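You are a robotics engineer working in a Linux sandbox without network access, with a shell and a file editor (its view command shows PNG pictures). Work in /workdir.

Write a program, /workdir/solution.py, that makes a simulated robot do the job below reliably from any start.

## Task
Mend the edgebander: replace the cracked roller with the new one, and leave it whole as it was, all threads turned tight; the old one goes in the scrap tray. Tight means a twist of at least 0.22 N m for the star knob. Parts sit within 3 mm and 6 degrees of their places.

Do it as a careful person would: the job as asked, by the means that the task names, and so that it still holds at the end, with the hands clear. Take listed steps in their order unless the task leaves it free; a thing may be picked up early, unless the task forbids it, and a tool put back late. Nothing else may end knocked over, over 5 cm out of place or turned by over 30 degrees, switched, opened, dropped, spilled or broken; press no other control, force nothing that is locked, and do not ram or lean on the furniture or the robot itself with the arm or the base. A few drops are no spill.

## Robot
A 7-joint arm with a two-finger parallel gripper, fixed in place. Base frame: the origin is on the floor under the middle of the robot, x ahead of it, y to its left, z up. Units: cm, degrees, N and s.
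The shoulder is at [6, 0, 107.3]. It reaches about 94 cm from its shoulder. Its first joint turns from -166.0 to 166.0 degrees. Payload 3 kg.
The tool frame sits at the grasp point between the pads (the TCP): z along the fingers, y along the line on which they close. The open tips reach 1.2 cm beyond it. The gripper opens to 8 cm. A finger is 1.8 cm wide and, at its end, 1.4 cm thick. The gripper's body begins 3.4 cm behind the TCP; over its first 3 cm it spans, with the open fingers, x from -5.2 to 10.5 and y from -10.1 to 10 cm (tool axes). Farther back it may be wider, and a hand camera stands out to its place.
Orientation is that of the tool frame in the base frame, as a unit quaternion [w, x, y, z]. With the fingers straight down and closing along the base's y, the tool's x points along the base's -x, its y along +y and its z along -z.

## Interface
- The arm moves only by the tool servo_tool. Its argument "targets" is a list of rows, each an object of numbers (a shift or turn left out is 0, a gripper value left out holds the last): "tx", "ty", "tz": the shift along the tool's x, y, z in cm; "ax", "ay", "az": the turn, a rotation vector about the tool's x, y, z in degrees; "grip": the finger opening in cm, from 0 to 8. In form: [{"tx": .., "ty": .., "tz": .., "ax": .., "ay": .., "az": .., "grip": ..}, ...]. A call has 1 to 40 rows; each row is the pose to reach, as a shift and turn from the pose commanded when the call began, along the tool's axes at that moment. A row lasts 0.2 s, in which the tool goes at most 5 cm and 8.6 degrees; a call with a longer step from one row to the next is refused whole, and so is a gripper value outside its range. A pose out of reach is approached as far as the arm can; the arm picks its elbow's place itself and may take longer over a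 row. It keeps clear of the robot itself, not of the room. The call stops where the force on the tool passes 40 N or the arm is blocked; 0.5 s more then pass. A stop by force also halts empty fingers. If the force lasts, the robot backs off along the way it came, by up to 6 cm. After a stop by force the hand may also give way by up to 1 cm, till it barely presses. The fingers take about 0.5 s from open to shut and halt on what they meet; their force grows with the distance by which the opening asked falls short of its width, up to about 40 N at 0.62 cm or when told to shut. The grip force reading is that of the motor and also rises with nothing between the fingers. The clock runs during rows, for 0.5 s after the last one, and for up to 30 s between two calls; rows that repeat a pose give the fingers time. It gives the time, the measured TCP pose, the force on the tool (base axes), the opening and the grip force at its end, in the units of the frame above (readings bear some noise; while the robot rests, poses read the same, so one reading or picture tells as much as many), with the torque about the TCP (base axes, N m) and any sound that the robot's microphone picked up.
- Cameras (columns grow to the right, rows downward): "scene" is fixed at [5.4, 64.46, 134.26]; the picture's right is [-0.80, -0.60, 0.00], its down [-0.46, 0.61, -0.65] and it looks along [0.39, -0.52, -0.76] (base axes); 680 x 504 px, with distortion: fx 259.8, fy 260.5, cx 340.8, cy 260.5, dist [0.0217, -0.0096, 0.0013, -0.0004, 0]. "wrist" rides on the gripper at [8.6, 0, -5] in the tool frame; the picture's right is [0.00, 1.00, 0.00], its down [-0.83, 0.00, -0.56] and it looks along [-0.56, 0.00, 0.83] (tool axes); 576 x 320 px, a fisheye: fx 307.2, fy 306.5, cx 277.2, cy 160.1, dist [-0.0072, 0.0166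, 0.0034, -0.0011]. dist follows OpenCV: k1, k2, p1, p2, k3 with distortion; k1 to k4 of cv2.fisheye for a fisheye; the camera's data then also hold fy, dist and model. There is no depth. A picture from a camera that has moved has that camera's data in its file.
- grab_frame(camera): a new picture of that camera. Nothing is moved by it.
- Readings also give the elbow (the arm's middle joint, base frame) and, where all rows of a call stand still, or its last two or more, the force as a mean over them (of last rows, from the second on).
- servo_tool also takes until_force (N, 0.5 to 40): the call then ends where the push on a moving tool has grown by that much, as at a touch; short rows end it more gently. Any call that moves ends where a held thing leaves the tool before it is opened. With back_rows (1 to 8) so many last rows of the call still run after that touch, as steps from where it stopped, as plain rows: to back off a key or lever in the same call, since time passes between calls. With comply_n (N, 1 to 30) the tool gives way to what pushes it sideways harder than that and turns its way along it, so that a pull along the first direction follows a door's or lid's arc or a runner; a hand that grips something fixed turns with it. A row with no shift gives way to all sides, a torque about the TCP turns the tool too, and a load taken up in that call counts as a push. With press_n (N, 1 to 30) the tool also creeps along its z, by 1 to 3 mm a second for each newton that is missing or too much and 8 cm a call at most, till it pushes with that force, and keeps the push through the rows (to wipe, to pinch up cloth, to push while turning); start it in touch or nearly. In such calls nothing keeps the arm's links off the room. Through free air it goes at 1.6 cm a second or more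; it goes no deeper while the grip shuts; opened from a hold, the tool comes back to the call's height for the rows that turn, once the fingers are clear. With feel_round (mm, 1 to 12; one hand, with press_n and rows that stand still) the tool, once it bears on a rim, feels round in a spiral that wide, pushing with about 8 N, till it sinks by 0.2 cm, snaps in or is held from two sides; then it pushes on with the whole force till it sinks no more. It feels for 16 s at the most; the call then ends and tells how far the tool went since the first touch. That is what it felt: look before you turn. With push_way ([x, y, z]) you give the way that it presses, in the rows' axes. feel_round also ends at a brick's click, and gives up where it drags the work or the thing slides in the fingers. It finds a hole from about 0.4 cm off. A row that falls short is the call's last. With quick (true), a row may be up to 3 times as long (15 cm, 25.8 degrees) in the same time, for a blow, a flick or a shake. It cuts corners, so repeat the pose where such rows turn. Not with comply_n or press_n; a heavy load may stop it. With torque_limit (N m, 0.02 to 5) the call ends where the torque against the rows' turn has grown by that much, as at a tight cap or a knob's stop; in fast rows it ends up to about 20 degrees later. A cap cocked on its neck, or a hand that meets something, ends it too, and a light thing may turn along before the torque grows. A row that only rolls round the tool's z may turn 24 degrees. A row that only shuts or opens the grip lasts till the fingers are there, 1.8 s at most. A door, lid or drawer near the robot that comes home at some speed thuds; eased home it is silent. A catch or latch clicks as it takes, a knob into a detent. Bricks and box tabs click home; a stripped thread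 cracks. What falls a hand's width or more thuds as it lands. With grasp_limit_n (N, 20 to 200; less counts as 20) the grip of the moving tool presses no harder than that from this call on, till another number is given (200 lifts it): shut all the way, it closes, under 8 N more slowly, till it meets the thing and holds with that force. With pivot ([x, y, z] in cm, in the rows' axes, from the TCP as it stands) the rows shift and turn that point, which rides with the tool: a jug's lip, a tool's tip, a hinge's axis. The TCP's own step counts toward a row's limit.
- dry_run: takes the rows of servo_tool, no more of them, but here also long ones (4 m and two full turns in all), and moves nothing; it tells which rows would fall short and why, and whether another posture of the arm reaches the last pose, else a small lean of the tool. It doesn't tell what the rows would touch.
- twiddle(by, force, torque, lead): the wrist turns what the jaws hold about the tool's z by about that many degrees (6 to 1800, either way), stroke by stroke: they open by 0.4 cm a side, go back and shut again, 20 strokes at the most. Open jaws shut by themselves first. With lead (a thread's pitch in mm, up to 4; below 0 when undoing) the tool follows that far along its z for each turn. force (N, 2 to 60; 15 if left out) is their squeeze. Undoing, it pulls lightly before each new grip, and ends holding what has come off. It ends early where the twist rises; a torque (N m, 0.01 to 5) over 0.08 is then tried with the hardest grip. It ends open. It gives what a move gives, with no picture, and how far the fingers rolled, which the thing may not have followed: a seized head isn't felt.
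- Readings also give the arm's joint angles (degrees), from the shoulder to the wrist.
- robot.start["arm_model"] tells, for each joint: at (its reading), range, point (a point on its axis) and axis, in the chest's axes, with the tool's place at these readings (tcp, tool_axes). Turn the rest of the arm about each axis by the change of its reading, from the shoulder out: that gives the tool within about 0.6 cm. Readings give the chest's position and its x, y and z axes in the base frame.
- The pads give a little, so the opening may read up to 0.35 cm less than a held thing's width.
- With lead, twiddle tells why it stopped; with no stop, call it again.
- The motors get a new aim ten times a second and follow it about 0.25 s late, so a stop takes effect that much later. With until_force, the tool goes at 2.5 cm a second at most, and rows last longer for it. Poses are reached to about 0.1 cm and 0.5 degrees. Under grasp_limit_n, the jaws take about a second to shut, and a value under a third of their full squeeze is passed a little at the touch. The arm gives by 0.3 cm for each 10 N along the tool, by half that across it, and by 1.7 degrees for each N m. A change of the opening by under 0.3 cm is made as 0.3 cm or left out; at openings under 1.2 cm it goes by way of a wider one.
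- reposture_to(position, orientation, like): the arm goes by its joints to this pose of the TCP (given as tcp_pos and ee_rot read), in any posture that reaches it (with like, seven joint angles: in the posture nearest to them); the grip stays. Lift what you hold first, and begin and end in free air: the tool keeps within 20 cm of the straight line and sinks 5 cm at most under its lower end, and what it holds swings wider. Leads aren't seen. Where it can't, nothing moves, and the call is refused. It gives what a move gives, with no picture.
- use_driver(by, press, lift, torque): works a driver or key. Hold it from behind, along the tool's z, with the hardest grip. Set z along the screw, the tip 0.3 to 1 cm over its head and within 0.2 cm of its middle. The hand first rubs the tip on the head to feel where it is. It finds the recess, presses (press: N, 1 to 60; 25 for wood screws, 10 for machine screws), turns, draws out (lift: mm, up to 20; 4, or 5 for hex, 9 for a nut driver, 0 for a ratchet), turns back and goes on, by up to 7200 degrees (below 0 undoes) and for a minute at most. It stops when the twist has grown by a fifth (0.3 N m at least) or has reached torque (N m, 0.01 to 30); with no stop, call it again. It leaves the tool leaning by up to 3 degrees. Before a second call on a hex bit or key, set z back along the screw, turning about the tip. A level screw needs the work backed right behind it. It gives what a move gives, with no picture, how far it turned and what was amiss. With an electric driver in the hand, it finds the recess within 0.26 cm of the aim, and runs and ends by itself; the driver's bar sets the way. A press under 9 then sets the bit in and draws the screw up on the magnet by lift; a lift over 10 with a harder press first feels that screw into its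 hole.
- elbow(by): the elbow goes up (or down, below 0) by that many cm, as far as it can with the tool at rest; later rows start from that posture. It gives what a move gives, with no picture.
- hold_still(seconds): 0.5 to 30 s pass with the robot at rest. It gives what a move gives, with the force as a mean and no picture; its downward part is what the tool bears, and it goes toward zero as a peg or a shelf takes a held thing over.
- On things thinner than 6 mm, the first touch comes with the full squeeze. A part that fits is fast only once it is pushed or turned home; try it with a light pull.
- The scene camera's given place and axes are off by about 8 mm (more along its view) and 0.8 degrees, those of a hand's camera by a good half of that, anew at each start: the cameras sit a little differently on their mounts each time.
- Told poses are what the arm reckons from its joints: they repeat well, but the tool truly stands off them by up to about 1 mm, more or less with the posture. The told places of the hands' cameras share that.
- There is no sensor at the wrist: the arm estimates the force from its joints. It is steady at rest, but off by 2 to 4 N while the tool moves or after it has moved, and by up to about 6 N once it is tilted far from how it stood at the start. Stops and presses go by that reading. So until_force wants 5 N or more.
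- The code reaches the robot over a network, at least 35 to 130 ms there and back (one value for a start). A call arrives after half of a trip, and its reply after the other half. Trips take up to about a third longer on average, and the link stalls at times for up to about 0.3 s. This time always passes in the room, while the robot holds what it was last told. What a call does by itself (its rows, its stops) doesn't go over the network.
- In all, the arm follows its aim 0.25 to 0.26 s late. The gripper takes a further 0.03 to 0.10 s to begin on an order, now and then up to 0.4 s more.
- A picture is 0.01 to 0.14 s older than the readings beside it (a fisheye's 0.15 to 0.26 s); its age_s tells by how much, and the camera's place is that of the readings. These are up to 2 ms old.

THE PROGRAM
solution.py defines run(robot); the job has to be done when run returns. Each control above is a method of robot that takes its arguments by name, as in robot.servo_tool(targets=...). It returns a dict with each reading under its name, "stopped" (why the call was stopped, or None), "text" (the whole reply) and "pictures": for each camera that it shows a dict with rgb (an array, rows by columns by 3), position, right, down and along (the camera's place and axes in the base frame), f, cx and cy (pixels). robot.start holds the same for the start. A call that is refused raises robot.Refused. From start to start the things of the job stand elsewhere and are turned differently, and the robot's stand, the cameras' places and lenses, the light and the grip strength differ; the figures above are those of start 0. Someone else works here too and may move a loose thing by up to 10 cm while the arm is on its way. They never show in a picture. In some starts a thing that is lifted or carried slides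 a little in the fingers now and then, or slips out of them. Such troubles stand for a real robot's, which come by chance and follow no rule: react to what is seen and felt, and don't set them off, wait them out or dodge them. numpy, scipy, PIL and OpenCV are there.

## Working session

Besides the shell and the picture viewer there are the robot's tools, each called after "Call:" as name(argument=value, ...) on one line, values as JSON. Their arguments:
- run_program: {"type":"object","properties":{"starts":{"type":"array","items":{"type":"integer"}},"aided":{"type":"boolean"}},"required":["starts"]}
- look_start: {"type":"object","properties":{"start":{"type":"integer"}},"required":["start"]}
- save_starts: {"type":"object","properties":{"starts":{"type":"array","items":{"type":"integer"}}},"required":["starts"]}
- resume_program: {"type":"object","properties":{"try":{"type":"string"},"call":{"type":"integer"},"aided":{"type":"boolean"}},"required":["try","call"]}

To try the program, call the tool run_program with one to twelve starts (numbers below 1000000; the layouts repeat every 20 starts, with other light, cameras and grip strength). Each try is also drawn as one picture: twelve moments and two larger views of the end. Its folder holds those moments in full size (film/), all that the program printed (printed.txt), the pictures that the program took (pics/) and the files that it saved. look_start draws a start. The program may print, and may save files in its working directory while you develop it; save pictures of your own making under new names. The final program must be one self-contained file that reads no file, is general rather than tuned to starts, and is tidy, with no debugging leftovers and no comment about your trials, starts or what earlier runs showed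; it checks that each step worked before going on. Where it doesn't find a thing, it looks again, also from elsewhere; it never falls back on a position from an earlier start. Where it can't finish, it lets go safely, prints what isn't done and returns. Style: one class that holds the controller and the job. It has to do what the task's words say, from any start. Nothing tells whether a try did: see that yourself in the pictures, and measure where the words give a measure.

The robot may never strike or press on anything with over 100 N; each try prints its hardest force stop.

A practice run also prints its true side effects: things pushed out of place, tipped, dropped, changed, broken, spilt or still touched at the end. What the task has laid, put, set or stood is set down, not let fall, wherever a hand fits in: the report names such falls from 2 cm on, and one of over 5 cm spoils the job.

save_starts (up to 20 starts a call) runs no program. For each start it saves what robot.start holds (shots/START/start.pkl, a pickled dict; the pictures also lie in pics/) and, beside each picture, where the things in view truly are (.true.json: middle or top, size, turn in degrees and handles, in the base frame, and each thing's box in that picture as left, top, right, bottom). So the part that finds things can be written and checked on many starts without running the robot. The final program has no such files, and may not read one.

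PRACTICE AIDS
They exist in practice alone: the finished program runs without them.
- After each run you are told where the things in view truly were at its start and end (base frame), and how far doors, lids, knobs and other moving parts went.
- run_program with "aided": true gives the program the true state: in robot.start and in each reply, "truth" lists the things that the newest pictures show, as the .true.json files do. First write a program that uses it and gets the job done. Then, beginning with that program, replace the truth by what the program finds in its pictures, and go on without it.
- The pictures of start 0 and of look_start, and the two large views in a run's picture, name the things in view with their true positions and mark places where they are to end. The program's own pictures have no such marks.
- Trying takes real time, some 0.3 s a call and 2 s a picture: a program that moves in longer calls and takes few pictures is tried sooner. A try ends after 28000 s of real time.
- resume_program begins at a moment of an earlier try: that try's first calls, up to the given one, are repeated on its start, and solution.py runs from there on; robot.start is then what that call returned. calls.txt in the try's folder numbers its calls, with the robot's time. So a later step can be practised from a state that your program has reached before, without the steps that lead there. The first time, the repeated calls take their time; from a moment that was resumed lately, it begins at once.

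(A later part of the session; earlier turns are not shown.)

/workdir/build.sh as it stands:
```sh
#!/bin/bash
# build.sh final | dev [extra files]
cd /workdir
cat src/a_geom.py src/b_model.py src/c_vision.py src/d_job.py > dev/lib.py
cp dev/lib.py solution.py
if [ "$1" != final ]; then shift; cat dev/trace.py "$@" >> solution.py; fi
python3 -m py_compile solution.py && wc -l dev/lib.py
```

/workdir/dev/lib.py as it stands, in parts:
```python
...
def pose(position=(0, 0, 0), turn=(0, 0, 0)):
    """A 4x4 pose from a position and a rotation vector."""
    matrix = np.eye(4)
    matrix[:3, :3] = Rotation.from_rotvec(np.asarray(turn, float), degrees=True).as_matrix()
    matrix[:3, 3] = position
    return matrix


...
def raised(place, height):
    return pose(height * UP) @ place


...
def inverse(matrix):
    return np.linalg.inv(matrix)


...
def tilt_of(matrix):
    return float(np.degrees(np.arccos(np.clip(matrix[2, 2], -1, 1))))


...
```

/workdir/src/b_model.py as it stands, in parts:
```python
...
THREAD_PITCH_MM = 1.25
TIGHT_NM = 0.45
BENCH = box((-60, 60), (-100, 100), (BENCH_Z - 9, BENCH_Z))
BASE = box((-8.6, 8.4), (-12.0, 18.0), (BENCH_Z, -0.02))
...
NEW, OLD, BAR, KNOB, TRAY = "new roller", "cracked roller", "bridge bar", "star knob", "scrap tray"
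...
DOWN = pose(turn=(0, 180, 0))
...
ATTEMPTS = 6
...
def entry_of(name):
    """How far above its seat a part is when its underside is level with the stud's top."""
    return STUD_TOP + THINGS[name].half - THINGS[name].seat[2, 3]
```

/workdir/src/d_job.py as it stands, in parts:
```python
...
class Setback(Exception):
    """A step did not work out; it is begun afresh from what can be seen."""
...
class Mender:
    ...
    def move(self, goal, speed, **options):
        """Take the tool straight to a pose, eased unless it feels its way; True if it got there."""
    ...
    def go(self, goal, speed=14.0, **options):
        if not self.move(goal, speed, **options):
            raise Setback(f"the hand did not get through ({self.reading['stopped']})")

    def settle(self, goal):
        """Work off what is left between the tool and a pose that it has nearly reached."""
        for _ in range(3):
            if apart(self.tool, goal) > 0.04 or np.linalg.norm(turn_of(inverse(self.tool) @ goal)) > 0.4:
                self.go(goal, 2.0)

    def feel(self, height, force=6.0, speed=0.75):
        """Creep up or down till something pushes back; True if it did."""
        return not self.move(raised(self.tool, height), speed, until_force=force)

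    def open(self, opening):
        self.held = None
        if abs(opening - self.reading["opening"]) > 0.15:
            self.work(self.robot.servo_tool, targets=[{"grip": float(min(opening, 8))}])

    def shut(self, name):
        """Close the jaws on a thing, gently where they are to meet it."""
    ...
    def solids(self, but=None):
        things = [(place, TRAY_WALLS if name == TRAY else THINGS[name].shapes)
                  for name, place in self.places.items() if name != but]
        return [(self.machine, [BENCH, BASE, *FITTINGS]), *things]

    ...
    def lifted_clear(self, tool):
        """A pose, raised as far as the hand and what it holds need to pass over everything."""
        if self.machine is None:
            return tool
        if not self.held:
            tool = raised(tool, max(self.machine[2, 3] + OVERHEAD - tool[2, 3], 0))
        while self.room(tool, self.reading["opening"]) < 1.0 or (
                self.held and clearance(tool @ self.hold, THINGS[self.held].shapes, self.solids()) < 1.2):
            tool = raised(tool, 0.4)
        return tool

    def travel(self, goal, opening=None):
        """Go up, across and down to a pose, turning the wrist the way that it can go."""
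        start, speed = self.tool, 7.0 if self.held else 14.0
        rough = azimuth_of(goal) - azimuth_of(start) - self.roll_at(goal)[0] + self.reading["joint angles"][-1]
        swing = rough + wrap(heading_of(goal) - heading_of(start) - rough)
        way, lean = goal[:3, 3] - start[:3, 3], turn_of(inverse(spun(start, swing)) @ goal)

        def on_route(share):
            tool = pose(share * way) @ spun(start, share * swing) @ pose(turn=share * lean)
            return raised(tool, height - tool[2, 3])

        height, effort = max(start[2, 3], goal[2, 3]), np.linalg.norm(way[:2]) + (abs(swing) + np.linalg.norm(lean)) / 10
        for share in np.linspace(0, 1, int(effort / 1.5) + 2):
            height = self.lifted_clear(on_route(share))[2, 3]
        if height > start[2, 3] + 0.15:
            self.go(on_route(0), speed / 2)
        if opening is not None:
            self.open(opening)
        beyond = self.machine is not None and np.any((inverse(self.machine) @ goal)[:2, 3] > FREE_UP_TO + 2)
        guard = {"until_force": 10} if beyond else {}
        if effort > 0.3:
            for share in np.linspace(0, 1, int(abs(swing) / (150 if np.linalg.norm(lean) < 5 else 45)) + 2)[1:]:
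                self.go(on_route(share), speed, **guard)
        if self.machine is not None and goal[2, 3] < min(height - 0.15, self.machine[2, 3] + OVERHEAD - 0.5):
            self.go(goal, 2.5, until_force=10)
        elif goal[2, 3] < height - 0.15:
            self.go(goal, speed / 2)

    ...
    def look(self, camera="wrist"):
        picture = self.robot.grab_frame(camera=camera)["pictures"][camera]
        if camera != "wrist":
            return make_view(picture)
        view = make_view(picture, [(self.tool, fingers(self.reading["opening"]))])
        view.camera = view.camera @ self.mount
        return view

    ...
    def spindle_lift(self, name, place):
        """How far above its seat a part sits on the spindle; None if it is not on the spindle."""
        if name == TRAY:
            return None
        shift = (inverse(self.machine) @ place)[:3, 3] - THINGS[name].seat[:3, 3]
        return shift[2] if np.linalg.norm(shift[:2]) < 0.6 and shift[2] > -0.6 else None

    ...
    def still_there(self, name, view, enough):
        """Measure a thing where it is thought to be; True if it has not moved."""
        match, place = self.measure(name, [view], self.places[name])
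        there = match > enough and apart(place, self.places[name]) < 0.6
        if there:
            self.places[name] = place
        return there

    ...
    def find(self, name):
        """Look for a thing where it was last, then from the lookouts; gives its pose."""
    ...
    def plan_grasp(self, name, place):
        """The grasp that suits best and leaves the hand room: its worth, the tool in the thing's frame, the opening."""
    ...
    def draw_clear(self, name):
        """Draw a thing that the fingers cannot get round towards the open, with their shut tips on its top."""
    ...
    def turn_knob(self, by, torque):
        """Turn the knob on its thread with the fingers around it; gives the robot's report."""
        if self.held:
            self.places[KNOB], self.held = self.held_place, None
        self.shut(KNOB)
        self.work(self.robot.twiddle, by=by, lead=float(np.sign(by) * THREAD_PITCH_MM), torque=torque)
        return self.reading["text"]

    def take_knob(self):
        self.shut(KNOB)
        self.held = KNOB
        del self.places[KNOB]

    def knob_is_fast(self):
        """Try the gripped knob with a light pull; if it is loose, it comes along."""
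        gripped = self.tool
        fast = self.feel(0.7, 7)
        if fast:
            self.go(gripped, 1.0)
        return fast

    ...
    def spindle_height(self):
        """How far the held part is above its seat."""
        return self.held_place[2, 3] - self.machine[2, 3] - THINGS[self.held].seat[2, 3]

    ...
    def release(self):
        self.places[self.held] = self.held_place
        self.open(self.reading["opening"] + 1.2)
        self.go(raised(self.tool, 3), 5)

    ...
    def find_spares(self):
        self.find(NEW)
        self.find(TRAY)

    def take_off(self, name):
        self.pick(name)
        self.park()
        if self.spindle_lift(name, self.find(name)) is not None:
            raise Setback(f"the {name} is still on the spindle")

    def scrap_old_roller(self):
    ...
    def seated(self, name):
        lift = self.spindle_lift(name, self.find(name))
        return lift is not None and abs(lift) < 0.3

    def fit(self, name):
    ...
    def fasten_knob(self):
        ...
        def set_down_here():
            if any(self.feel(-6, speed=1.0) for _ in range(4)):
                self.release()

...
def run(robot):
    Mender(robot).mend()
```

```bash
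cd /workdir && sed -n '/# -* handling/,$p' src/d_job.py; python3 -m pyflakes dev/lib.py 2>&1 | head; awk 'length>125{c++} END{print c" lines over 125"}' dev/lib.py
```

```text
    # ------------------------------------------------------------ handling

    def grasps(self, name, place):
        """Ways to take a thing with the jaws closing level, as (cost, pose of the tool)."""
        thing, axis, front = THINGS[name], place[:3, 2], yaw_of(self.machine)
        lying = name != BAR and abs(axis[2]) < 0.99
        if name == BAR:
            yaws = [(yaw_of(place) + turn, 0) for turn in (0, 180)]
        elif lying:
            yaws = [(np.degrees(np.arctan2(axis[1], axis[0])) + turn, 0) for turn in (0, 180)]
        elif name == KNOB:
            yaws = [(yaw_of(place) + turn, 0.0 if turn % 60 else 0.25) for turn in range(0, 360, 30)]
            yaws += [(front + turn, 1.0) for turn in range(0, 360, 90)]
        else:
            yaws = [(front + turn, 0) for turn in range(0, 360, 15)]
        offsets = (0, -2, 2, -3.2, 3.2) if name == BAR else (0,)
        for (yaw, cost), pitch, offset in product(yaws, (0, -15, 15, -30, 30, 40, 50), offsets):
            tool = level(*carry(place, (offset, 0, 0)), yaw) @ pitched(pitch) @ DOWN
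            if lying:
                tool[:3, 3] += 0.3 * UP + axis * (0.25 if name == KNOB else -1.4 * tool[:3, 2] @ axis)
            else:
                tool[2, 3] += thing.grip * abs(axis[2]) ** 2 + min(abs(pitch), 30) / 120
            askew = lean_of(name, inverse(tool @ DOWN) @ place) + 8 * abs(offset)
            to_rear = max(-tool[:3, 2] @ self.machine[:3, 0], 0)
            failures = sum(apart(tool, other) < 1 and np.linalg.norm(turn_of(inverse(other) @ tool)) < 10
                           for other in self.failed_grasps)
            yield cost + abs(wrap(yaw - front)) / 300 + askew / 30 + 0.3 * (askew > 3) + to_rear + failures, tool

    def plan_grasp(self, name, place):
        """The grasp that suits best and leaves the hand room: its worth, the tool in the thing's frame, the opening."""
        best, width = (-np.inf, None, None), THINGS[name].width
        for cost, tool in sorted(self.grasps(name, place), key=lambda grasp: grasp[0]):
            for spare in (2.0, 1.0):
                if 0.5 - cost > best[0]:
                    room = min(self.room(raised(tool, 0.3), width + gap, name) for gap in (spare, 0))
                    worth = min(room, 0.5) - cost - (2 - spare) / 10
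                    if room > 0.2 and worth > best[0] and self.reaches(tool):
                        best = (worth, inverse(place) @ tool, width + spare)
        return best

    def draw_clear(self, name):
        """Draw a thing that the fingers cannot get round towards the open, with their shut tips on its top."""
        shapes, place, solids = THINGS[name].shapes, self.places[name], self.solids(name)
        heights = carry(place, rim_points(shapes))[:, 2]
        foot, top = (np.append(place[:2, 3], z) for z in (heights.min(), heights.max()))

        def promise(shift):
            free = min(clearance(raised(pose(share * shift) @ place, 0.4), shapes, solids) for share in (0.5, 1))
            borne = distance_to(solids, foot + 1.3 * shift) < 0.4
            worth = self.plan_grasp(name, pose(shift) @ place)[0] if free > 0.1 else -np.inf
            return max(worth, -6) + 5 * min(free, 0.2) + 2 * borne

        def room(tool):
            return min(self.room(pose(share * shift) @ tool, 0, name) for share in (0, 1))

        front = yaw_of(self.machine)
        shift = max((level(yaw=front + turn)[:3, 0] * way for turn in range(0, 360, 45) for way in (1.8, 3.5)), key=promise)
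        tools = [level(*top, front + turn) @ pitched(pitch) @ DOWN @ level(z=-TIP)
                 for pitch in (0, 15, -15, 30, 45) for turn in (0, 30, -30, 60, -60, 90, -90)]
        tool = next((tool for tool in tools if room(tool) > 0.3 and self.reaches(tool)), None)
        if tool is None:
            raise Setback(f"the fingers have no room at the {name}")
        self.travel(raised(tool, 1.5), 0.0)
        if self.feel(-3):
            self.move(pose(shift) @ self.tool, 1.5, press_n=8, push_way=(-self.tool[2, :3]).tolist())
        self.go(raised(self.tool, 3), 5)

    def turn_knob(self, by, torque):
        """Turn the knob on its thread with the fingers around it; gives the robot's report."""
        if self.held:
            self.places[KNOB], self.held = self.held_place, None
        self.shut(KNOB)
        self.work(self.robot.twiddle, by=by, lead=float(np.sign(by) * THREAD_PITCH_MM), torque=torque)
        return self.reading["text"]

    def take_knob(self):
        self.shut(KNOB)
        self.held = KNOB
        del self.places[KNOB]

    def knob_is_fast(self):
        """Try the gripped knob with a light pull; if it is loose, it comes along."""
        gripped = self.tool
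        fast = self.feel(0.7, 7)
        if fast:
            self.go(gripped, 1.0)
        return fast

    def pick(self, name):
        """Find a thing, take it, unscrew it if need be and lift it free, looking at it on the way down."""
        lift = self.spindle_lift(name, self.find(name))
        _, grasp, opening = self.plan_grasp(name, self.places[name])
        if grasp is None:
            self.draw_clear(name)
            raise Setback(f"the {name} lay too close to something")
        self.failed_grasps.append(self.places[name] @ grasp)
        self.travel(raised(self.places[name] @ grasp, 5.5), opening)
        for height, speed in ((2.5, 2.5), (0, 1.5)):
            if not self.still_there(name, self.look(), 0.45) and lift is None:
                raise Setback(f"the {name} is no longer where it was")
            self.go(raised(self.places[name] @ grasp, height), speed, until_force=8)
        self.settle(self.places[name] @ grasp)
        self.shut(name)
        self.failed_grasps.pop()
        self.held, self.hold = name, inverse(self.tool) @ self.places.pop(name)
        self.hold[1, 3] = 0
        if name != KNOB and tilt_of(DOWN @ self.hold) > 90:
            self.hold = self.hold @ pose(turn=(180, 0, 0))
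        if name == KNOB and lift is not None and (lift < 0.3 or self.knob_is_fast()):
            if not any("come off" in self.turn_knob(-1080, 1.0) for _ in range(6)):
                raise Setback("the star knob does not come off")
            self.take_knob()
        way = 1.0 if lift is None else entry_of(name) + 1.0 - self.spindle_height()
        if not self.move(raised(self.tool, way), 2.5, until_force=15):
            self.release()
            raise Setback(f"the {name} is stuck")

    def spindle_height(self):
        """How far the held part is above its seat."""
        return self.held_place[2, 3] - self.machine[2, 3] - THINGS[self.held].seat[2, 3]

    def pick_square(self, name):
        """Pick a part so that it hangs upright in the upright hand, standing it up first if need be."""
        for _ in range(5):
            self.pick(name)
            if lean_of(name, DOWN @ self.hold) < 3 and abs(self.hold[0, 3]) < 1:
                return
            self.park()
        raise Setback(f"the {name} does not stand up")

    def release(self):
        self.places[self.held] = self.held_place
        self.open(self.reading["opening"] + 1.2)
        self.go(raised(self.tool, 3), 5)

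    def set_down(self, place):
        """Lower the held thing onto its place, let go of it and draw back."""
        name = self.held
        self.travel(raised(place, 1.5) @ inverse(self.hold))
        if not self.feel(-2.3):
            raise Setback(f"the {name} found nothing to stand on")
        self.release()
        self.places[name][2, 3] = place[2, 3]

    def park(self):
        """Set the held thing down on the plate, as upright as it goes, where it and the hand have most room."""
        thing, solids = THINGS[self.held], self.solids()
        axis = DOWN[:3, :3] @ self.hold[:3, 2]
        upright = wrap(-np.degrees(np.arctan2(axis[0], axis[2])) - 10, 360 if self.held == KNOB else 180) + 10
        choices = []
        for pitch in {float(np.clip(upright, -limit, limit)) for limit in (15, 30, 40, 50)}:
            for yaw in (0, 20, -20) if abs(pitch) < 20 else (0, 45, -45, 90, -90, 135):
                turned = level(yaw=yaw_of(self.machine) + yaw) @ pitched(pitch) @ DOWN @ self.hold
                turned[:3, 3] = 0
                lean = lean_of(self.held, turned)
                foot = thing.half if lean < 8 else -carry(turned, rim_points(thing.shapes))[:, 2].min()
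                for x, y in PARKING:
                    place = pose(carry(self.machine, (x, y, foot))) @ turned
                    tool = place @ inverse(self.hold)
                    gap = min(self.room(raised(tool, 0.3), thing.width + 1.4), clearance(raised(place, 0.5), thing.shapes, solids))
                    alone = min(apart(place, other) for other in [self.machine, *self.places.values()])
                    to_rear = max(-tool[:3, 2] @ self.machine[:3, 0], 0)
                    worth = 10 * min(gap, 0.45) + min(alone, 9) / 10 - lean / 20 - abs(yaw) / 200 - 3 * to_rear
                    choices.append((worth, place))
        for _, place in sorted(choices, key=lambda choice: -choice[0]):
            if self.reaches(raised(place, -0.8) @ inverse(self.hold)):
                return self.set_down(place)
        raise Setback(f"there is no place for the {self.held}")

    def facing(self, place):
        """A place for the held thing, turned as its shape allows to bring the camera to the machine's front."""
        turn = wrap(yaw_of(self.machine) - heading_of(place @ inverse(self.hold)))
        return spun(place, turn - (wrap(turn, 180) if self.held == BAR else 0))

    def feel_round(self):
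        self.rows(np.zeros((2, 6)), press_n=10, feel_round=4)

    def thread_onto_spindle(self):
        """Bring the held part over the spindle, aim by a picture of both and get the stud into its hole."""
        entry = entry_of(self.held)
        seat = self.facing(self.machine @ THINGS[self.held].seat)
        self.travel(raised(seat, entry + 1.3) @ inverse(self.hold))
        view = self.look()
        self.measure_hold(view)
        machine, _, match = fit_outlines([view], self.machine, self.machine_outlines(), [0.1, 0.1, 0, 0, 0, 0], (6, 4, 3))
        if match > 0.4:
            seat = machine @ inverse(self.machine) @ seat
        self.settle(raised(seat, entry + 0.6) @ inverse(self.hold))
        if self.feel(-1.4, 7, 0.5) and self.spindle_height() > entry - 0.15:
            self.feel_round()

    # ------------------------------------------------------------ the steps

    def find_spares(self):
        self.find(NEW)
        self.find(TRAY)

    def take_off(self, name):
        self.pick(name)
        self.park()
        if self.spindle_lift(name, self.find(name)) is not None:
            raise Setback(f"the {name} is still on the spindle")

    def scrap_old_roller(self):
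        for _ in range(3):
            self.find(TRAY)
            if self.in_tray(self.find(OLD)[:3, 3]) and self.places[OLD][2, 3] < self.places[TRAY][2, 3] + 1.7:
                return
            self.pick_square(OLD)
            place = self.facing(raised(self.places[TRAY], TRAY_FLOOR + THINGS[OLD].half))
            short_of_it = pose(10 * unit((self.held_place - place)[:3, 3] * (1, 1, 0))) @ raised(place, 3.6)
            self.travel(self.lifted_clear(short_of_it @ inverse(self.hold)))
            self.travel(raised(place, 3.6) @ inverse(self.hold))
            if not self.still_there(TRAY, self.look(), 0.25):
                raise Setback("the scrap tray is no longer where it was")
            self.set_down(place)
        raise Setback("the cracked roller is not in the scrap tray")

    def seated(self, name):
        lift = self.spindle_lift(name, self.find(name))
        return lift is not None and abs(lift) < 0.3

    def fit(self, name):
        self.pick_square(name)
        self.thread_onto_spindle()
        for _ in range(5):
            before = self.spindle_height()
            self.feel(-before - 0.3, 8, 1.0)
            if self.spindle_height() < 0.7:
                break
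            if before - self.spindle_height() < 0.15:
                self.feel_round()
        else:
            raise Setback(f"the {name} does not go down the spindle")
        self.release()
        if not self.seated(name):
            raise Setback(f"the {name} is not in its seat")

    def fasten_knob(self):
        self.pick_square(KNOB)
        self.thread_onto_spindle()
        self.turn_knob(360, TIGHT_NM)
        self.take_knob()
        if not self.knob_is_fast():
            raise Setback("the star knob has not caught the thread")
        tight = any("rose to the torque" in self.turn_knob(1080, TIGHT_NM) for _ in range(5))
        self.places[KNOB] = self.machine @ THINGS[KNOB].seat
        if not (self.seated(KNOB) and tight):
            raise Setback("the star knob is not tight in its seat")

    def let_go(self):
        """Set down what is held, on the plate or else where it is, and take the empty hand up."""
        def set_down_here():
            if any(self.feel(-6, speed=1.0) for _ in range(4)):
                self.release()

        for action in (self.park, set_down_here, self.release, None):
            try:
                if action is None:
                    self.go(self.lifted_clear(raised(self.tool, 2)), 5)
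                elif self.held:
                    action()
            except (Setback, self.robot.Refused) as trouble:
                print(f"While letting go: {trouble}.")

    def mend(self):
        steps = [("find the edgebander", self.survey, ()),
                 ("find the new roller and the scrap tray", self.find_spares, ()),
                 ("take off the star knob", self.take_off, (KNOB,)),
                 ("take off the bridge bar", self.take_off, (BAR,)),
                 ("put the cracked roller in the scrap tray", self.scrap_old_roller, ()),
                 ("fit the new roller", self.fit, (NEW,)),
                 ("fit the bridge bar", self.fit, (BAR,)),
                 ("screw the star knob tight", self.fasten_knob, ()),
                 ("see that the cracked roller is still in the tray", self.scrap_old_roller, ())]
        for index, (label, step, arguments) in enumerate(steps):
            for _ in range(ATTEMPTS):
                try:
                    step(*arguments)
                    break
                except (Setback, self.robot.Refused) as trouble:
                    print(f"Setback in the step '{label}': {trouble}.")
                    self.let_go()
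            else:
                print("Not done: " + "; ".join(label for label, _, _ in steps[index:]) + ".")
                return
        self.let_go()
        print("The edgebander is mended.")


def run(robot):
    Mender(robot).mend()
python3.13: No module named pyflakes
8 lines over 125
```

```bash
cd /workdir && grep -h "TRUE-HELD" runs/01[0237]_start*/log.txt | python3 -c "
import sys,re
d={}
for l in sys.stdin:
    m=re.search(r'TRUE-HELD ([a-z ]+) \[(.*?)\]',l); d.setdefault(m[1],[]).append(float(m[2].split()[2]))
for k,v in d.items(): print(k,len(v),sorted(v)[len(v)//2],sorted(v)[-4:])"
python3 - <<'EOF'
def rep(a,b):
    global s
    assert s.count(a)==1, (s.count(a), a)
    s=s.replace(a,b)
p='/workdir/src/d_job.py'; s=open(p).read()
rep('''            self.go(on_route(0), speed / 2)
''','''            self.go(on_route(0), speed / 2, **({"until_force": 15} if self.held else {}))
''')
rep("self.solids()) < 1.2):","self.solids()) < 1.5):")
rep("self.travel(raised(seat, entry + 1.3) @","self.travel(raised(seat, entry + 1.7) @")
a=s.index('    def pick(self, name):'); b=s.index('    def spindle_height')
s=s[:a]+'''    def grip(self, name, grasp, opening):
        """Go down to a thing, looking at it on the way, and close the jaws on it."""
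        loose = self.spindle_lift(name, self.places[name]) is None
        self.failed_grasps.append(self.places[name] @ grasp)
        self.travel(raised(self.places[name] @ grasp, 5.5), opening)
        for height, speed in ((2.5, 2.5), (0, 1.5)):
            if not self.still_there(name, self.look(), 0.45) and loose:
                raise Setback(f"the {name} is no longer where it was")
            self.go(raised(self.places[name] @ grasp, height), speed, until_force=8)
        self.settle(self.places[name] @ grasp)
        self.shut(name)
        self.failed_grasps.pop()
        self.held, self.hold = name, inverse(self.tool) @ self.places.pop(name)
        self.hold[1, 3] = 0
        if name != KNOB and tilt_of(DOWN @ self.hold) > 90:
            self.hold = self.hold @ pose(turn=(180, 0, 0))

    def pick(self, name):
        """Find a thing, take it, unscrew it if need be and lift it free."""
        lift = self.spindle_lift(name, self.find(name))
        _, grasp, opening = self.plan_grasp(name, self.places[name])
        if grasp is None:
            self.draw_clear(name)
            raise Setback(f"the {name} lay too close to something")
        self.grip(name, grasp, opening)
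        if name == KNOB and lift is not None and (lift < 0.3 or self.knob_is_fast()):
            if not any("come off" in self.turn_knob(-1080, UNDOING_NM) for _ in range(6)):
                raise Setback("the star knob does not come off")
            self.take_knob()
        way = 1.0 if lift is None else entry_of(name) + 1.0 - self.spindle_height()
        if not self.move(raised(self.tool, way), 2.5, until_force=15):
            self.release()
            raise Setback(f"the {name} is stuck")

'''+s[b:]
a=s.index('    def let_go(self):'); b=s.index('def run(robot)')
s=s[:a]+'''    def attempt(self, label, step, *arguments):
        """Run a step; True if it worked."""
        try:
            step(*arguments)
        except (Setback, self.robot.Refused, ValueError) as trouble:
            print(f"Setback in the step '{label}': {trouble}.")
            return False
        return True

    def let_go(self):
        """Set down what is held, on the plate or else where it is, and take the empty hand up."""
        for way_out in (self.park, self.set_down_here, self.release):
            if self.held:
                self.attempt("let go", way_out)
        self.attempt("draw back", self.go, self.lifted_clear(raised(self.tool, 2)), 5)

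    def mend(self):
        steps = [("find the edgebander", self.survey),
                 ("find the new roller", self.find, NEW),
                 ("find the scrap tray", self.find, TRAY),
                 ("take off the star knob", self.take_off, KNOB),
                 ("take off the bridge bar", self.take_off, BAR),
                 ("put the cracked roller in the scrap tray", self.scrap_old_roller),
                 ("fit the new roller", self.fit, NEW),
                 ("fit the bridge bar", self.fit, BAR),
                 ("screw the star knob tight", self.fasten_knob),
                 ("see that the cracked roller is still in the tray", self.scrap_old_roller)]
        for index, step in enumerate(steps):
            for _ in range(ATTEMPTS):
                if self.attempt(*step):
                    break
                self.let_go()
            else:
                print("Not done: " + "; ".join(label for label, *_ in steps[index:]) + ".")
                return
        self.let_go()
        print("The edgebander is mended.")


'''+s[b:]
rep('''    def find_spares(self):
        self.find(NEW)
        self.find(TRAY)

''','')
rep('''    def park(self):''','''    def set_down_here(self):
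        if any(self.feel(-6, speed=1.0) for _ in range(4)):
            self.release()

    def park(self):''')
rep('''    def take_knob(self):
''','''    def take_knob(self):
        """Grip the knob again after turning it."""
''')
rep('''    def release(self):
''','''    def release(self):
        """Open the jaws a little and draw back upwards."""
''')
rep('''    def seated(self, name):
''','''    def seated(self, name):
        """Look whether a part is in its seat."""
''')
rep('''    def fit(self, name):
''','''    def fit(self, name):
        """Slide the roller or the bar down the spindle till it bears."""
''')
rep('''    def fasten_knob(self):
''','''    def fasten_knob(self):
        """Start the knob on its thread, try it with a pull and turn it tight."""
''')
rep('''    def scrap_old_roller(self):
''','''    def scrap_old_roller(self):
        """Stand the cracked roller in the tray, unless it is seen to be there."""
''')
rep('''    def take_off(self, name):
''','''    def take_off(self, name):
        """Take a part off the spindle and park it on the plate."""
''')
open(p,'w').write(s)
p='/workdir/src/b_model.py'; s=open(p).read()
rep("TIGHT_NM = 0.45\n","TIGHT_NM = 0.45     # twice the least that counts as tight\nUNDOING_NM = 1.0\n")
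open(p,'w').write(s)
EOF
./build.sh final; awk 'length>120{print FILENAME": "FNR": "$0}' src/*.py
```

```text
bridge bar 35 0.92 [1.02, 1.05, 1.27, 1.31]
roller 33 1.52 [1.63, 1.67, 1.91, 2.46]
star knob 31 0.82 [0.97, 0.97, 0.98, 1.19]
cracked roller 25 1.52 [1.57, 1.6, 1.61, 1.63]
1128 dev/lib.py
src/a_geom.py: 132:     return min(distance_to(solids, carry(place, rim_points(shapes))).min(), distance_to([(place, shapes)], theirs).min())
src/c_vision.py: 22:         "brown": ramp(warm + gold, 0.15, 0.35) * ramp(warm - gold, 0.35, 0.15) * ramp(warm, 0.55, 0.45) * ramp(gold, 1.1, 0.9),
src/c_vision.py: 31:                            focal=np.array([picture["f"], picture["fy"]]), centre=np.array([picture["cx"], picture["cy"]]))
src/c_vision.py: 75:     return (image[y, x] * (1 - a) + image[y, x + 1] * a) * (1 - b) + (image[y + 1, x] * (1 - a) + image[y + 1, x + 1] * a) * b
src/c_vision.py: 107:         score = strength * profile(view.colours["grey"], -2.5) * (profile(view.light, -4) > 1.08 * profile(view.light, 3))
src/c_vision.py: 152:         return np.concatenate([np.sum((to_pixels(view, carry(inverse(view.camera @ mount) @ moved, points)) - edges) * normals, axis=1)
src/c_vision.py: 170:         values = least_squares(lambda v: np.concatenate([softened(misfits(v), scale), prior * v]), values, max_nfev=30).x
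src/c_vision.py: 199:     outside = np.array([(-11, y, BENCH_Z) for y in range(-10, 17, 4)] + [(x, -15, BENCH_Z) for x in (-4, 3, 6.5)], float)
src/c_vision.py: 209:             pixels = project(view, np.einsum("nij,mj->nmi", places[:, :3, :3], np.array(points, float)) + places[:, None, :3, 3])
src/c_vision.py: 212:         shares = [np.where(seen, value, 0.3).mean(axis=1) for value, seen in (look_up(view.colours[c], p) for c, p in marks)]
src/c_vision.py: 230:         mask = cv2.morphologyEx(cv2.morphologyEx(mask, cv2.MORPH_CLOSE, np.ones((3, 3))), cv2.MORPH_OPEN, np.ones((3, 3)))
src/c_vision.py: 232:             contour = max(cv2.findContours(patch.astype(np.uint8), cv2.RETR_EXTERNAL, cv2.CHAIN_APPROX_SIMPLE)[0], key=len)
src/d_job.py: 130:         height, effort = max(start[2, 3], goal[2, 3]), np.linalg.norm(way[:2]) + (abs(swing) + np.linalg.norm(lean)) / 10
src/d_job.py: 175:             (THINGS[name].seat, THINGS[name].shapes, THINGS[name].colour, self.screens(self.machine, name)) for name in names]
src/d_job.py: 196:                     place, _, match = fit_outlines([view], place, self.machine_outlines(BAR), [2, 2, 0.5, 0, 0, 5], (20, 12, 6, 3))
src/d_job.py: 257:         place, _, match = fit_outlines(views, start, [outline], freedom, (14, 8, 4, 3), level(yaw=heading_of(self.tool)))
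src/d_job.py: 271:                        for lift in np.arange(0, entry_of(name) + 0.4, 0.6) for yaw in ((0, 20, 40) if name == KNOB else (0,))]
src/d_job.py: 276:         match, place = max((fit for fit in fits if self.possible(name, fit[1])), key=lambda fit: fit[0], default=(0, None))
src/d_job.py: 383:         shift = max((level(yaw=front + turn)[:3, 0] * way for turn in range(0, 360, 45) for way in (1.8, 3.5)), key=promise)
src/d_job.py: 497:                     gap = min(self.room(raised(tool, 0.3), thing.width + 1.4), clearance(raised(place, 0.5), thing.shapes, solids))
src/d_job.py: 522:         machine, _, match = fit_outlines([view], self.machine, self.machine_outlines(), [0.1, 0.1, 0, 0, 0, 0], (6, 4, 3))
```

```bash
cd /workdir && cat build.sh && wc -l src/*.py solution.py && awk 'length>120 {print FILENAME": "FNR": "length}' src/*.py
```

```text
#!/bin/bash
# build.sh final | dev [extra files]
cd /workdir
cat src/a_geom.py src/b_model.py src/c_vision.py src/d_job.py > dev/lib.py
cp dev/lib.py solution.py
if [ "$1" != final ]; then shift; cat dev/trace.py "$@" >> solution.py; fi
python3 -m py_compile solution.py && wc -l dev/lib.py
   156 src/a_geom.py
    89 src/b_model.py
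   254 src/c_vision.py
   629 src/d_job.py
  1128 solution.py
  2256 total
src/a_geom.py: 132: 121
src/c_vision.py: 22: 127
src/c_vision.py: 31: 122
src/c_vision.py: 75: 126
src/c_vision.py: 107: 122
src/c_vision.py: 152: 135
src/c_vision.py: 170: 121
src/c_vision.py: 199: 121
src/c_vision.py: 209: 129
src/c_vision.py: 212: 125
src/c_vision.py: 230: 122
src/c_vision.py: 232: 123
src/d_job.py: 130: 121
src/d_job.py: 175: 126
src/d_job.py: 196: 131
src/d_job.py: 257: 121
src/d_job.py: 271: 126
src/d_job.py: 276: 123
src/d_job.py: 383: 124
src/d_job.py: 497: 131
src/d_job.py: 522: 122
```

```bash
cd /workdir && cat src/a_geom.py src/b_model.py
```

```text
"""Mend the edgebander: swap its cracked roller for the new one.

The star knob and the bridge bar come off and are parked, the cracked roller goes into
the scrap tray, and new roller, bar and knob go on in the leaflet's order. Things are
found by fitting their outlines to the pictures. Units: cm, degrees, N and s.
"""
from contextlib import suppress
from itertools import product
from types import SimpleNamespace

import cv2
import numpy as np
from scipy.optimize import least_squares
from scipy.spatial.transform import Rotation

UP = np.array([0.0, 0.0, 1.0])


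# ---------------------------------------------------------------- poses and shapes

def pose(position=(0, 0, 0), turn=(0, 0, 0)):
    """A 4x4 pose from a position and a rotation vector."""
    matrix = np.eye(4)
    matrix[:3, :3] = Rotation.from_rotvec(np.asarray(turn, float), degrees=True).as_matrix()
    matrix[:3, 3] = position
    return matrix


def level(x=0.0, y=0.0, z=0.0, yaw=0.0):
    return pose((x, y, z), (0, 0, yaw))


def pitched(angle):
    return pose(turn=(0, angle, 0))


def raised(place, height):
    return pose(height * UP) @ place


def spun(place, yaw):
    """A pose turned about the plumb line through its origin."""
    return level(*place[:3, 3], yaw) @ pose(-place[:3, 3]) @ place


def inverse(matrix):
    return np.linalg.inv(matrix)


def carry(matrix, points):
    return np.asarray(points, float) @ matrix[:3, :3].T + matrix[:3, 3]


def turn_of(matrix):
    return Rotation.from_matrix(matrix[:3, :3]).as_rotvec(degrees=True)


def yaw_of(matrix):
    return float(np.degrees(np.arctan2(matrix[1, 0], matrix[0, 0])))


def tilt_of(matrix):
    return float(np.degrees(np.arccos(np.clip(matrix[2, 2], -1, 1))))


def azimuth_of(matrix):
    return float(np.degrees(np.arctan2(matrix[1, 3], matrix[0, 3])))


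def apart(first, second):
    return float(np.linalg.norm(first[:3, 3] - second[:3, 3]))


def as_rows(steps):
    return [dict(zip(("tx", "ty", "tz", "ax", "ay", "az"), map(float, step))) for step in steps]


def wrap(angle, period=360.0):
    return (angle + period / 2) % period - period / 2


def unit(vectors):
    return vectors / (np.linalg.norm(vectors, axis=-1, keepdims=True) + 1e-9)


def box(xs, ys, zs):
    """An upright box, with points and outward normals along its rim."""
    corners = np.array([(xs[0], ys[0]), (xs[1], ys[0]), (xs[1], ys[1]), (xs[0], ys[1])], float)
    rim, normals = [], []
    for start, end in zip(corners, np.roll(corners, -1, axis=0)):
        count = int(np.clip(np.linalg.norm(end - start) / 0.15, 2, 60))
        rim.extend(np.linspace(start, end, count))
        normals.extend([unit(end - start)[::-1] * (1, -1)] * count)
    return SimpleNamespace(rim=np.array(rim), normals=np.array(normals), zs=zs,
                           centre=corners.mean(axis=0), half=np.ptp(corners, axis=0) / 2, radius=0.0, lobe=0.0)


def cylinder(centre, radius, zs, lobe=0.0):
    """An upright cylinder; with `lobe`, a six-lobed star whose valleys are that deep."""
    angles = np.linspace(0, 2 * np.pi, 72, endpoint=False)
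    radii = radius - lobe * (1 - np.cos(6 * angles)) / 2
    rim = np.column_stack([np.cos(angles), np.sin(angles)]) * radii[:, None] + centre
    normals = unit(np.roll(rim, -1, axis=0) - np.roll(rim, 1, axis=0))[:, ::-1] * (1, -1)
    return SimpleNamespace(rim=rim, normals=normals, zs=zs,
                           centre=np.array(centre, float), half=np.zeros(2), radius=radius, lobe=lobe)


def distance_to(solids, points):
    """Signed distance of points to the nearest of the (pose, shapes) solids."""
    nearest = np.full(np.shape(points)[:-1], np.inf)
    for place, shapes in solids:
        local = carry(inverse(place), points)
        for shape in shapes:
            flat = np.abs(local[..., :2] - shape.centre) - shape.half
            side = np.linalg.norm(np.maximum(flat, 0), axis=-1) + np.minimum(flat.max(axis=-1), 0) - shape.radius
            if shape.lobe:
                side += shape.lobe * (1 - np.cos(6 * np.arctan2(flat[..., 1], flat[..., 0]))) / 2
            height = np.maximum(shape.zs[0] - local[..., 2], local[..., 2] - shape.zs[1])
            gap = np.hypot(np.maximum(side, 0), np.maximum(height, 0)) + np.minimum(np.maximum(side, height), 0)
            nearest = np.minimum(nearest, gap)
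    return nearest


def rim_points(shapes):
    return np.vstack([np.column_stack([shape.rim[::2], np.full(len(shape.rim[::2]), z)])
                      for shape in shapes for z in shape.zs])


def clearance(place, shapes, solids):
    """The least gap between placed shapes and the solids; below 0 where they overlap."""
    theirs = np.vstack([carry(where, rim_points(parts)) for where, parts in solids])
    return min(distance_to(solids, carry(place, rim_points(shapes))).min(), distance_to([(place, shapes)], theirs).min())


def silhouette(shapes, eye):
    """Points on the joint outline of shapes as seen from `eye`, with tangents and outward directions."""
    pieces = []
    for shape in shapes:
        count = len(shape.rim)
        normals = np.column_stack([shape.normals, np.zeros(count)])
        facing = np.sum(shape.normals * (eye[:2] - shape.rim), axis=1) > 0
        for z, sign in zip(shape.zs, (-1, 1)):
            keep = facing != (sign * (eye[2] - z) > 0)
            points = np.column_stack([shape.rim, np.full(count, z)])
            pieces.append((points[keep], np.cross(UP, normals[keep]), normals[keep] + sign * UP))
        heights = np.arange(shape.zs[0] + 0.1, shape.zs[1] - 0.05, 0.15)
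        for index in np.flatnonzero(facing != np.roll(facing, -1)):
            pair = [index, (index + 1) % count]
            points = np.append(shape.rim[pair].mean(axis=0), 0) + heights[:, None] * UP
            pieces.append((points, 0 * points + UP, 0 * points + normals[pair].mean(axis=0)))
    points, tangents, outward = (np.concatenate(column) for column in zip(*pieces))
    rays = points[:, None] + unit(eye - points)[:, None] * np.arange(-3, 3, 0.08)[:, None]
    free = distance_to([(np.eye(4), shapes)], rays).min(axis=1) > -0.012
    return points[free], tangents[free], outward[free]


# ---------------------------------------------------------------- the things of the job

# The machine's frame: origin on the plate's top at the spindle, x towards the rear post.
USUAL_BENCH_HEIGHT = 74.0
BENCH_Z = -2.4
STUD_TOP = 6.8
THREAD_PITCH_MM = 1.25
TIGHT_NM = 0.45     # twice the least that counts as tight
UNDOING_NM = 1.0
BENCH = box((-60, 60), (-100, 100), (BENCH_Z - 9, BENCH_Z))
BASE = box((-8.6, 8.4), (-12.0, 18.0), (BENCH_Z, -0.02))
PLATE = box((-8.3, 8.1), (-11.7, 17.7), (-0.01, 0.0))
COIL = [cylinder((5.5, 12.3), 4.4, (0.5, 2.9)), cylinder((5.5, 12.3), 5.1, (0.0, 0.5))]
FITTINGS = COIL + [
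    cylinder((5.5, 12.3), 0.7, (0.0, 3.6)),                                                 # coil's axle
    box((-1.3, 1.1), (-14.2, 20.2), (BENCH_Z, -1.4)),                                       # lugs
    box((-2.0, -1.6), (5.0, 18.0), (0.0, 2.6)), box((-2.0, 0.3), (5.0, 18.0), (0.0, 0.6)),  # fences
    box((-2.0, -1.6), (-12.0, -5.0), (0.0, 2.6)), box((-2.0, 0.3), (-12.0, -5.0), (0.0, 0.6)),
    cylinder((5.0, 0.0), 0.9, (0.0, 4.7)), cylinder((5.0, 0.0), 0.4, (4.7, 6.2)),           # rear post
    cylinder((0.0, 0.0), 0.6, (0.0, 4.7)), cylinder((0.0, 0.0), 0.4, (4.7, STUD_TOP)),      # spindle
]
TRAY_FLOOR = -1.0
TRAY_INSIDE = (6.1, 4.6)
TRAY_WALLS = [box((-6.5, 6.5), (-5.0, 5.0), (-1.4, TRAY_FLOOR)),
              box((-6.5, -6.1), (-5.0, 5.0), (-1.4, 1.4)), box((6.1, 6.5), (-5.0, 5.0), (-1.4, 1.4)),
              box((-6.5, 6.5), (-5.0, -4.6), (-1.4, 1.4)), box((-6.5, 6.5), (4.6, 5.0), (-1.4, 1.4))]

# Per thing: `rests` are its ways of lying (turn from upright, height of its middle, period of
# its yaw), `period` is its symmetry about its own z, `half` half its height, `grip` the TCP's
# height over its middle, `width` what the jaws close on and `seat` its place on the machine.
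NEW, OLD, BAR, KNOB, TRAY = "new roller", "cracked roller", "bridge bar", "star knob", "scrap tray"
ROLLER = dict(shapes=[cylinder((0, 0), 2.1, (-1.87, 1.87)), cylinder((0, 0), 1.87, (-2.1, 2.1))],
              rests=[((0, 0, 0), 2.1, 0), ((0, 90, 0), 2.1, 180)], period=0, half=2.1,
              grip=1.45, width=4.2, seat=level(0, 0, 2.5))
THINGS = {
    NEW: SimpleNamespace(colour="orange", **ROLLER),
    OLD: SimpleNamespace(colour="brown", **ROLLER),
    BAR: SimpleNamespace(
        colour="yellow", shapes=[box((-4.1, 4.1), (-1.6, 1.6), (-0.5, 0.5))],
        rests=[((0, 0, 0), 0.5, 180), ((90, 0, 0), 1.6, 180)], period=180, half=0.5,
        grip=0.9, width=3.2, seat=level(2.5, 0, 5.2)),
    KNOB: SimpleNamespace(
        colour="black", shapes=[cylinder((0, 0), 1.8, (-0.26, 0.95), lobe=0.34), cylinder((0, 0), 1.0, (-1.15, -0.26))],
        rests=[((0, 0, 0), 1.15, 60), ((0, 180, 0), 1.15, 60), ((0, 90, 0), 1.56, 360), ((0, 58, 0), 1.46, 360)],
        period=60, half=1.15, grip=0.85, width=3.4, seat=level(0, 0, 6.85)),
    TRAY: SimpleNamespace(
        colour="red", shapes=[box((-6.45, 6.45), (-4.95, 4.95), (-1.4, 1.4))],
        rests=[((0, 0, 0), 1.4, 180)], period=180, half=1.4),
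}

TIP = 1.2
DOWN = pose(turn=(0, 180, 0))
PALM = [box((-3.4, 3.4), (-10.3, 10.3), (-12.0, -3.3)), box((-5.2, -3.4), (-4.0, 4.0), (-12.0, -3.3)),
        box((3.4, 10.7), (-2.5, 2.5), (-9.0, -3.2))]

ATTEMPTS = 6
OVERHEAD = 11.0     # the TCP's height over the plate at which the empty hand passes over all parts
FREE_UP_TO = np.array([11.0, 43.0])                 # beyond this x and y stand the leaflet and the wall
WORKPLACE = box((-25, 23), (-19, 54), (-9, 9))      # what lies outside belongs to other jobs

# Places of the hand (x, y, z, yaw) in the machine's frame, and free places on its plate.
SURVEY_POSES = [(0, 0, 20, 0), (-1, 6, 13, 0), (0, 0, 13, 75), (-1, -6, 13, 0), (0, 0, 13, -75), (0, 0, 12, 0)]
LOOKOUTS = [(-10, 22, 24, 0), (-10, -4, 24, 0), (-6, 38, 24, 0), (2, 12, 24, 60), (2, 6, 24, -60), (-20, 10, 26, 0)]
PARKING = [(-6.2, y) for y in (-9.5, -7, -4, 0, 4, 8, 12, 15)]


def fingers(opening):
    """The two fingers in the tool's frame."""
    inner = opening / 2
    return [box((-half, half), sorted((side * inner, side * (inner + thick))), zs)
            for side in (-1, 1)
            for half, thick, zs in ((0.9, 1.45, (-0.3, TIP)), (1.05, 2.0, (-1.6, -0.3)), (1.1, 2.7, (-3.4, -1.6)))]


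def heading_of(tool):
    """The way that the hand camera faces, from the line on which the jaws close."""
    return float(np.degrees(np.arctan2(-tool[0, 1], tool[1, 1])))


def lean_of(name, place):
    """How far a thing is from upright; all but the knob are the same either way up."""
    return tilt_of(place) if name == KNOB else abs(wrap(tilt_of(place), 180))


def entry_of(name):
    """How far above its seat a part is when its underside is level with the stud's top."""
    return STUD_TOP + THINGS[name].half - THINGS[name].seat[2, 3]
```

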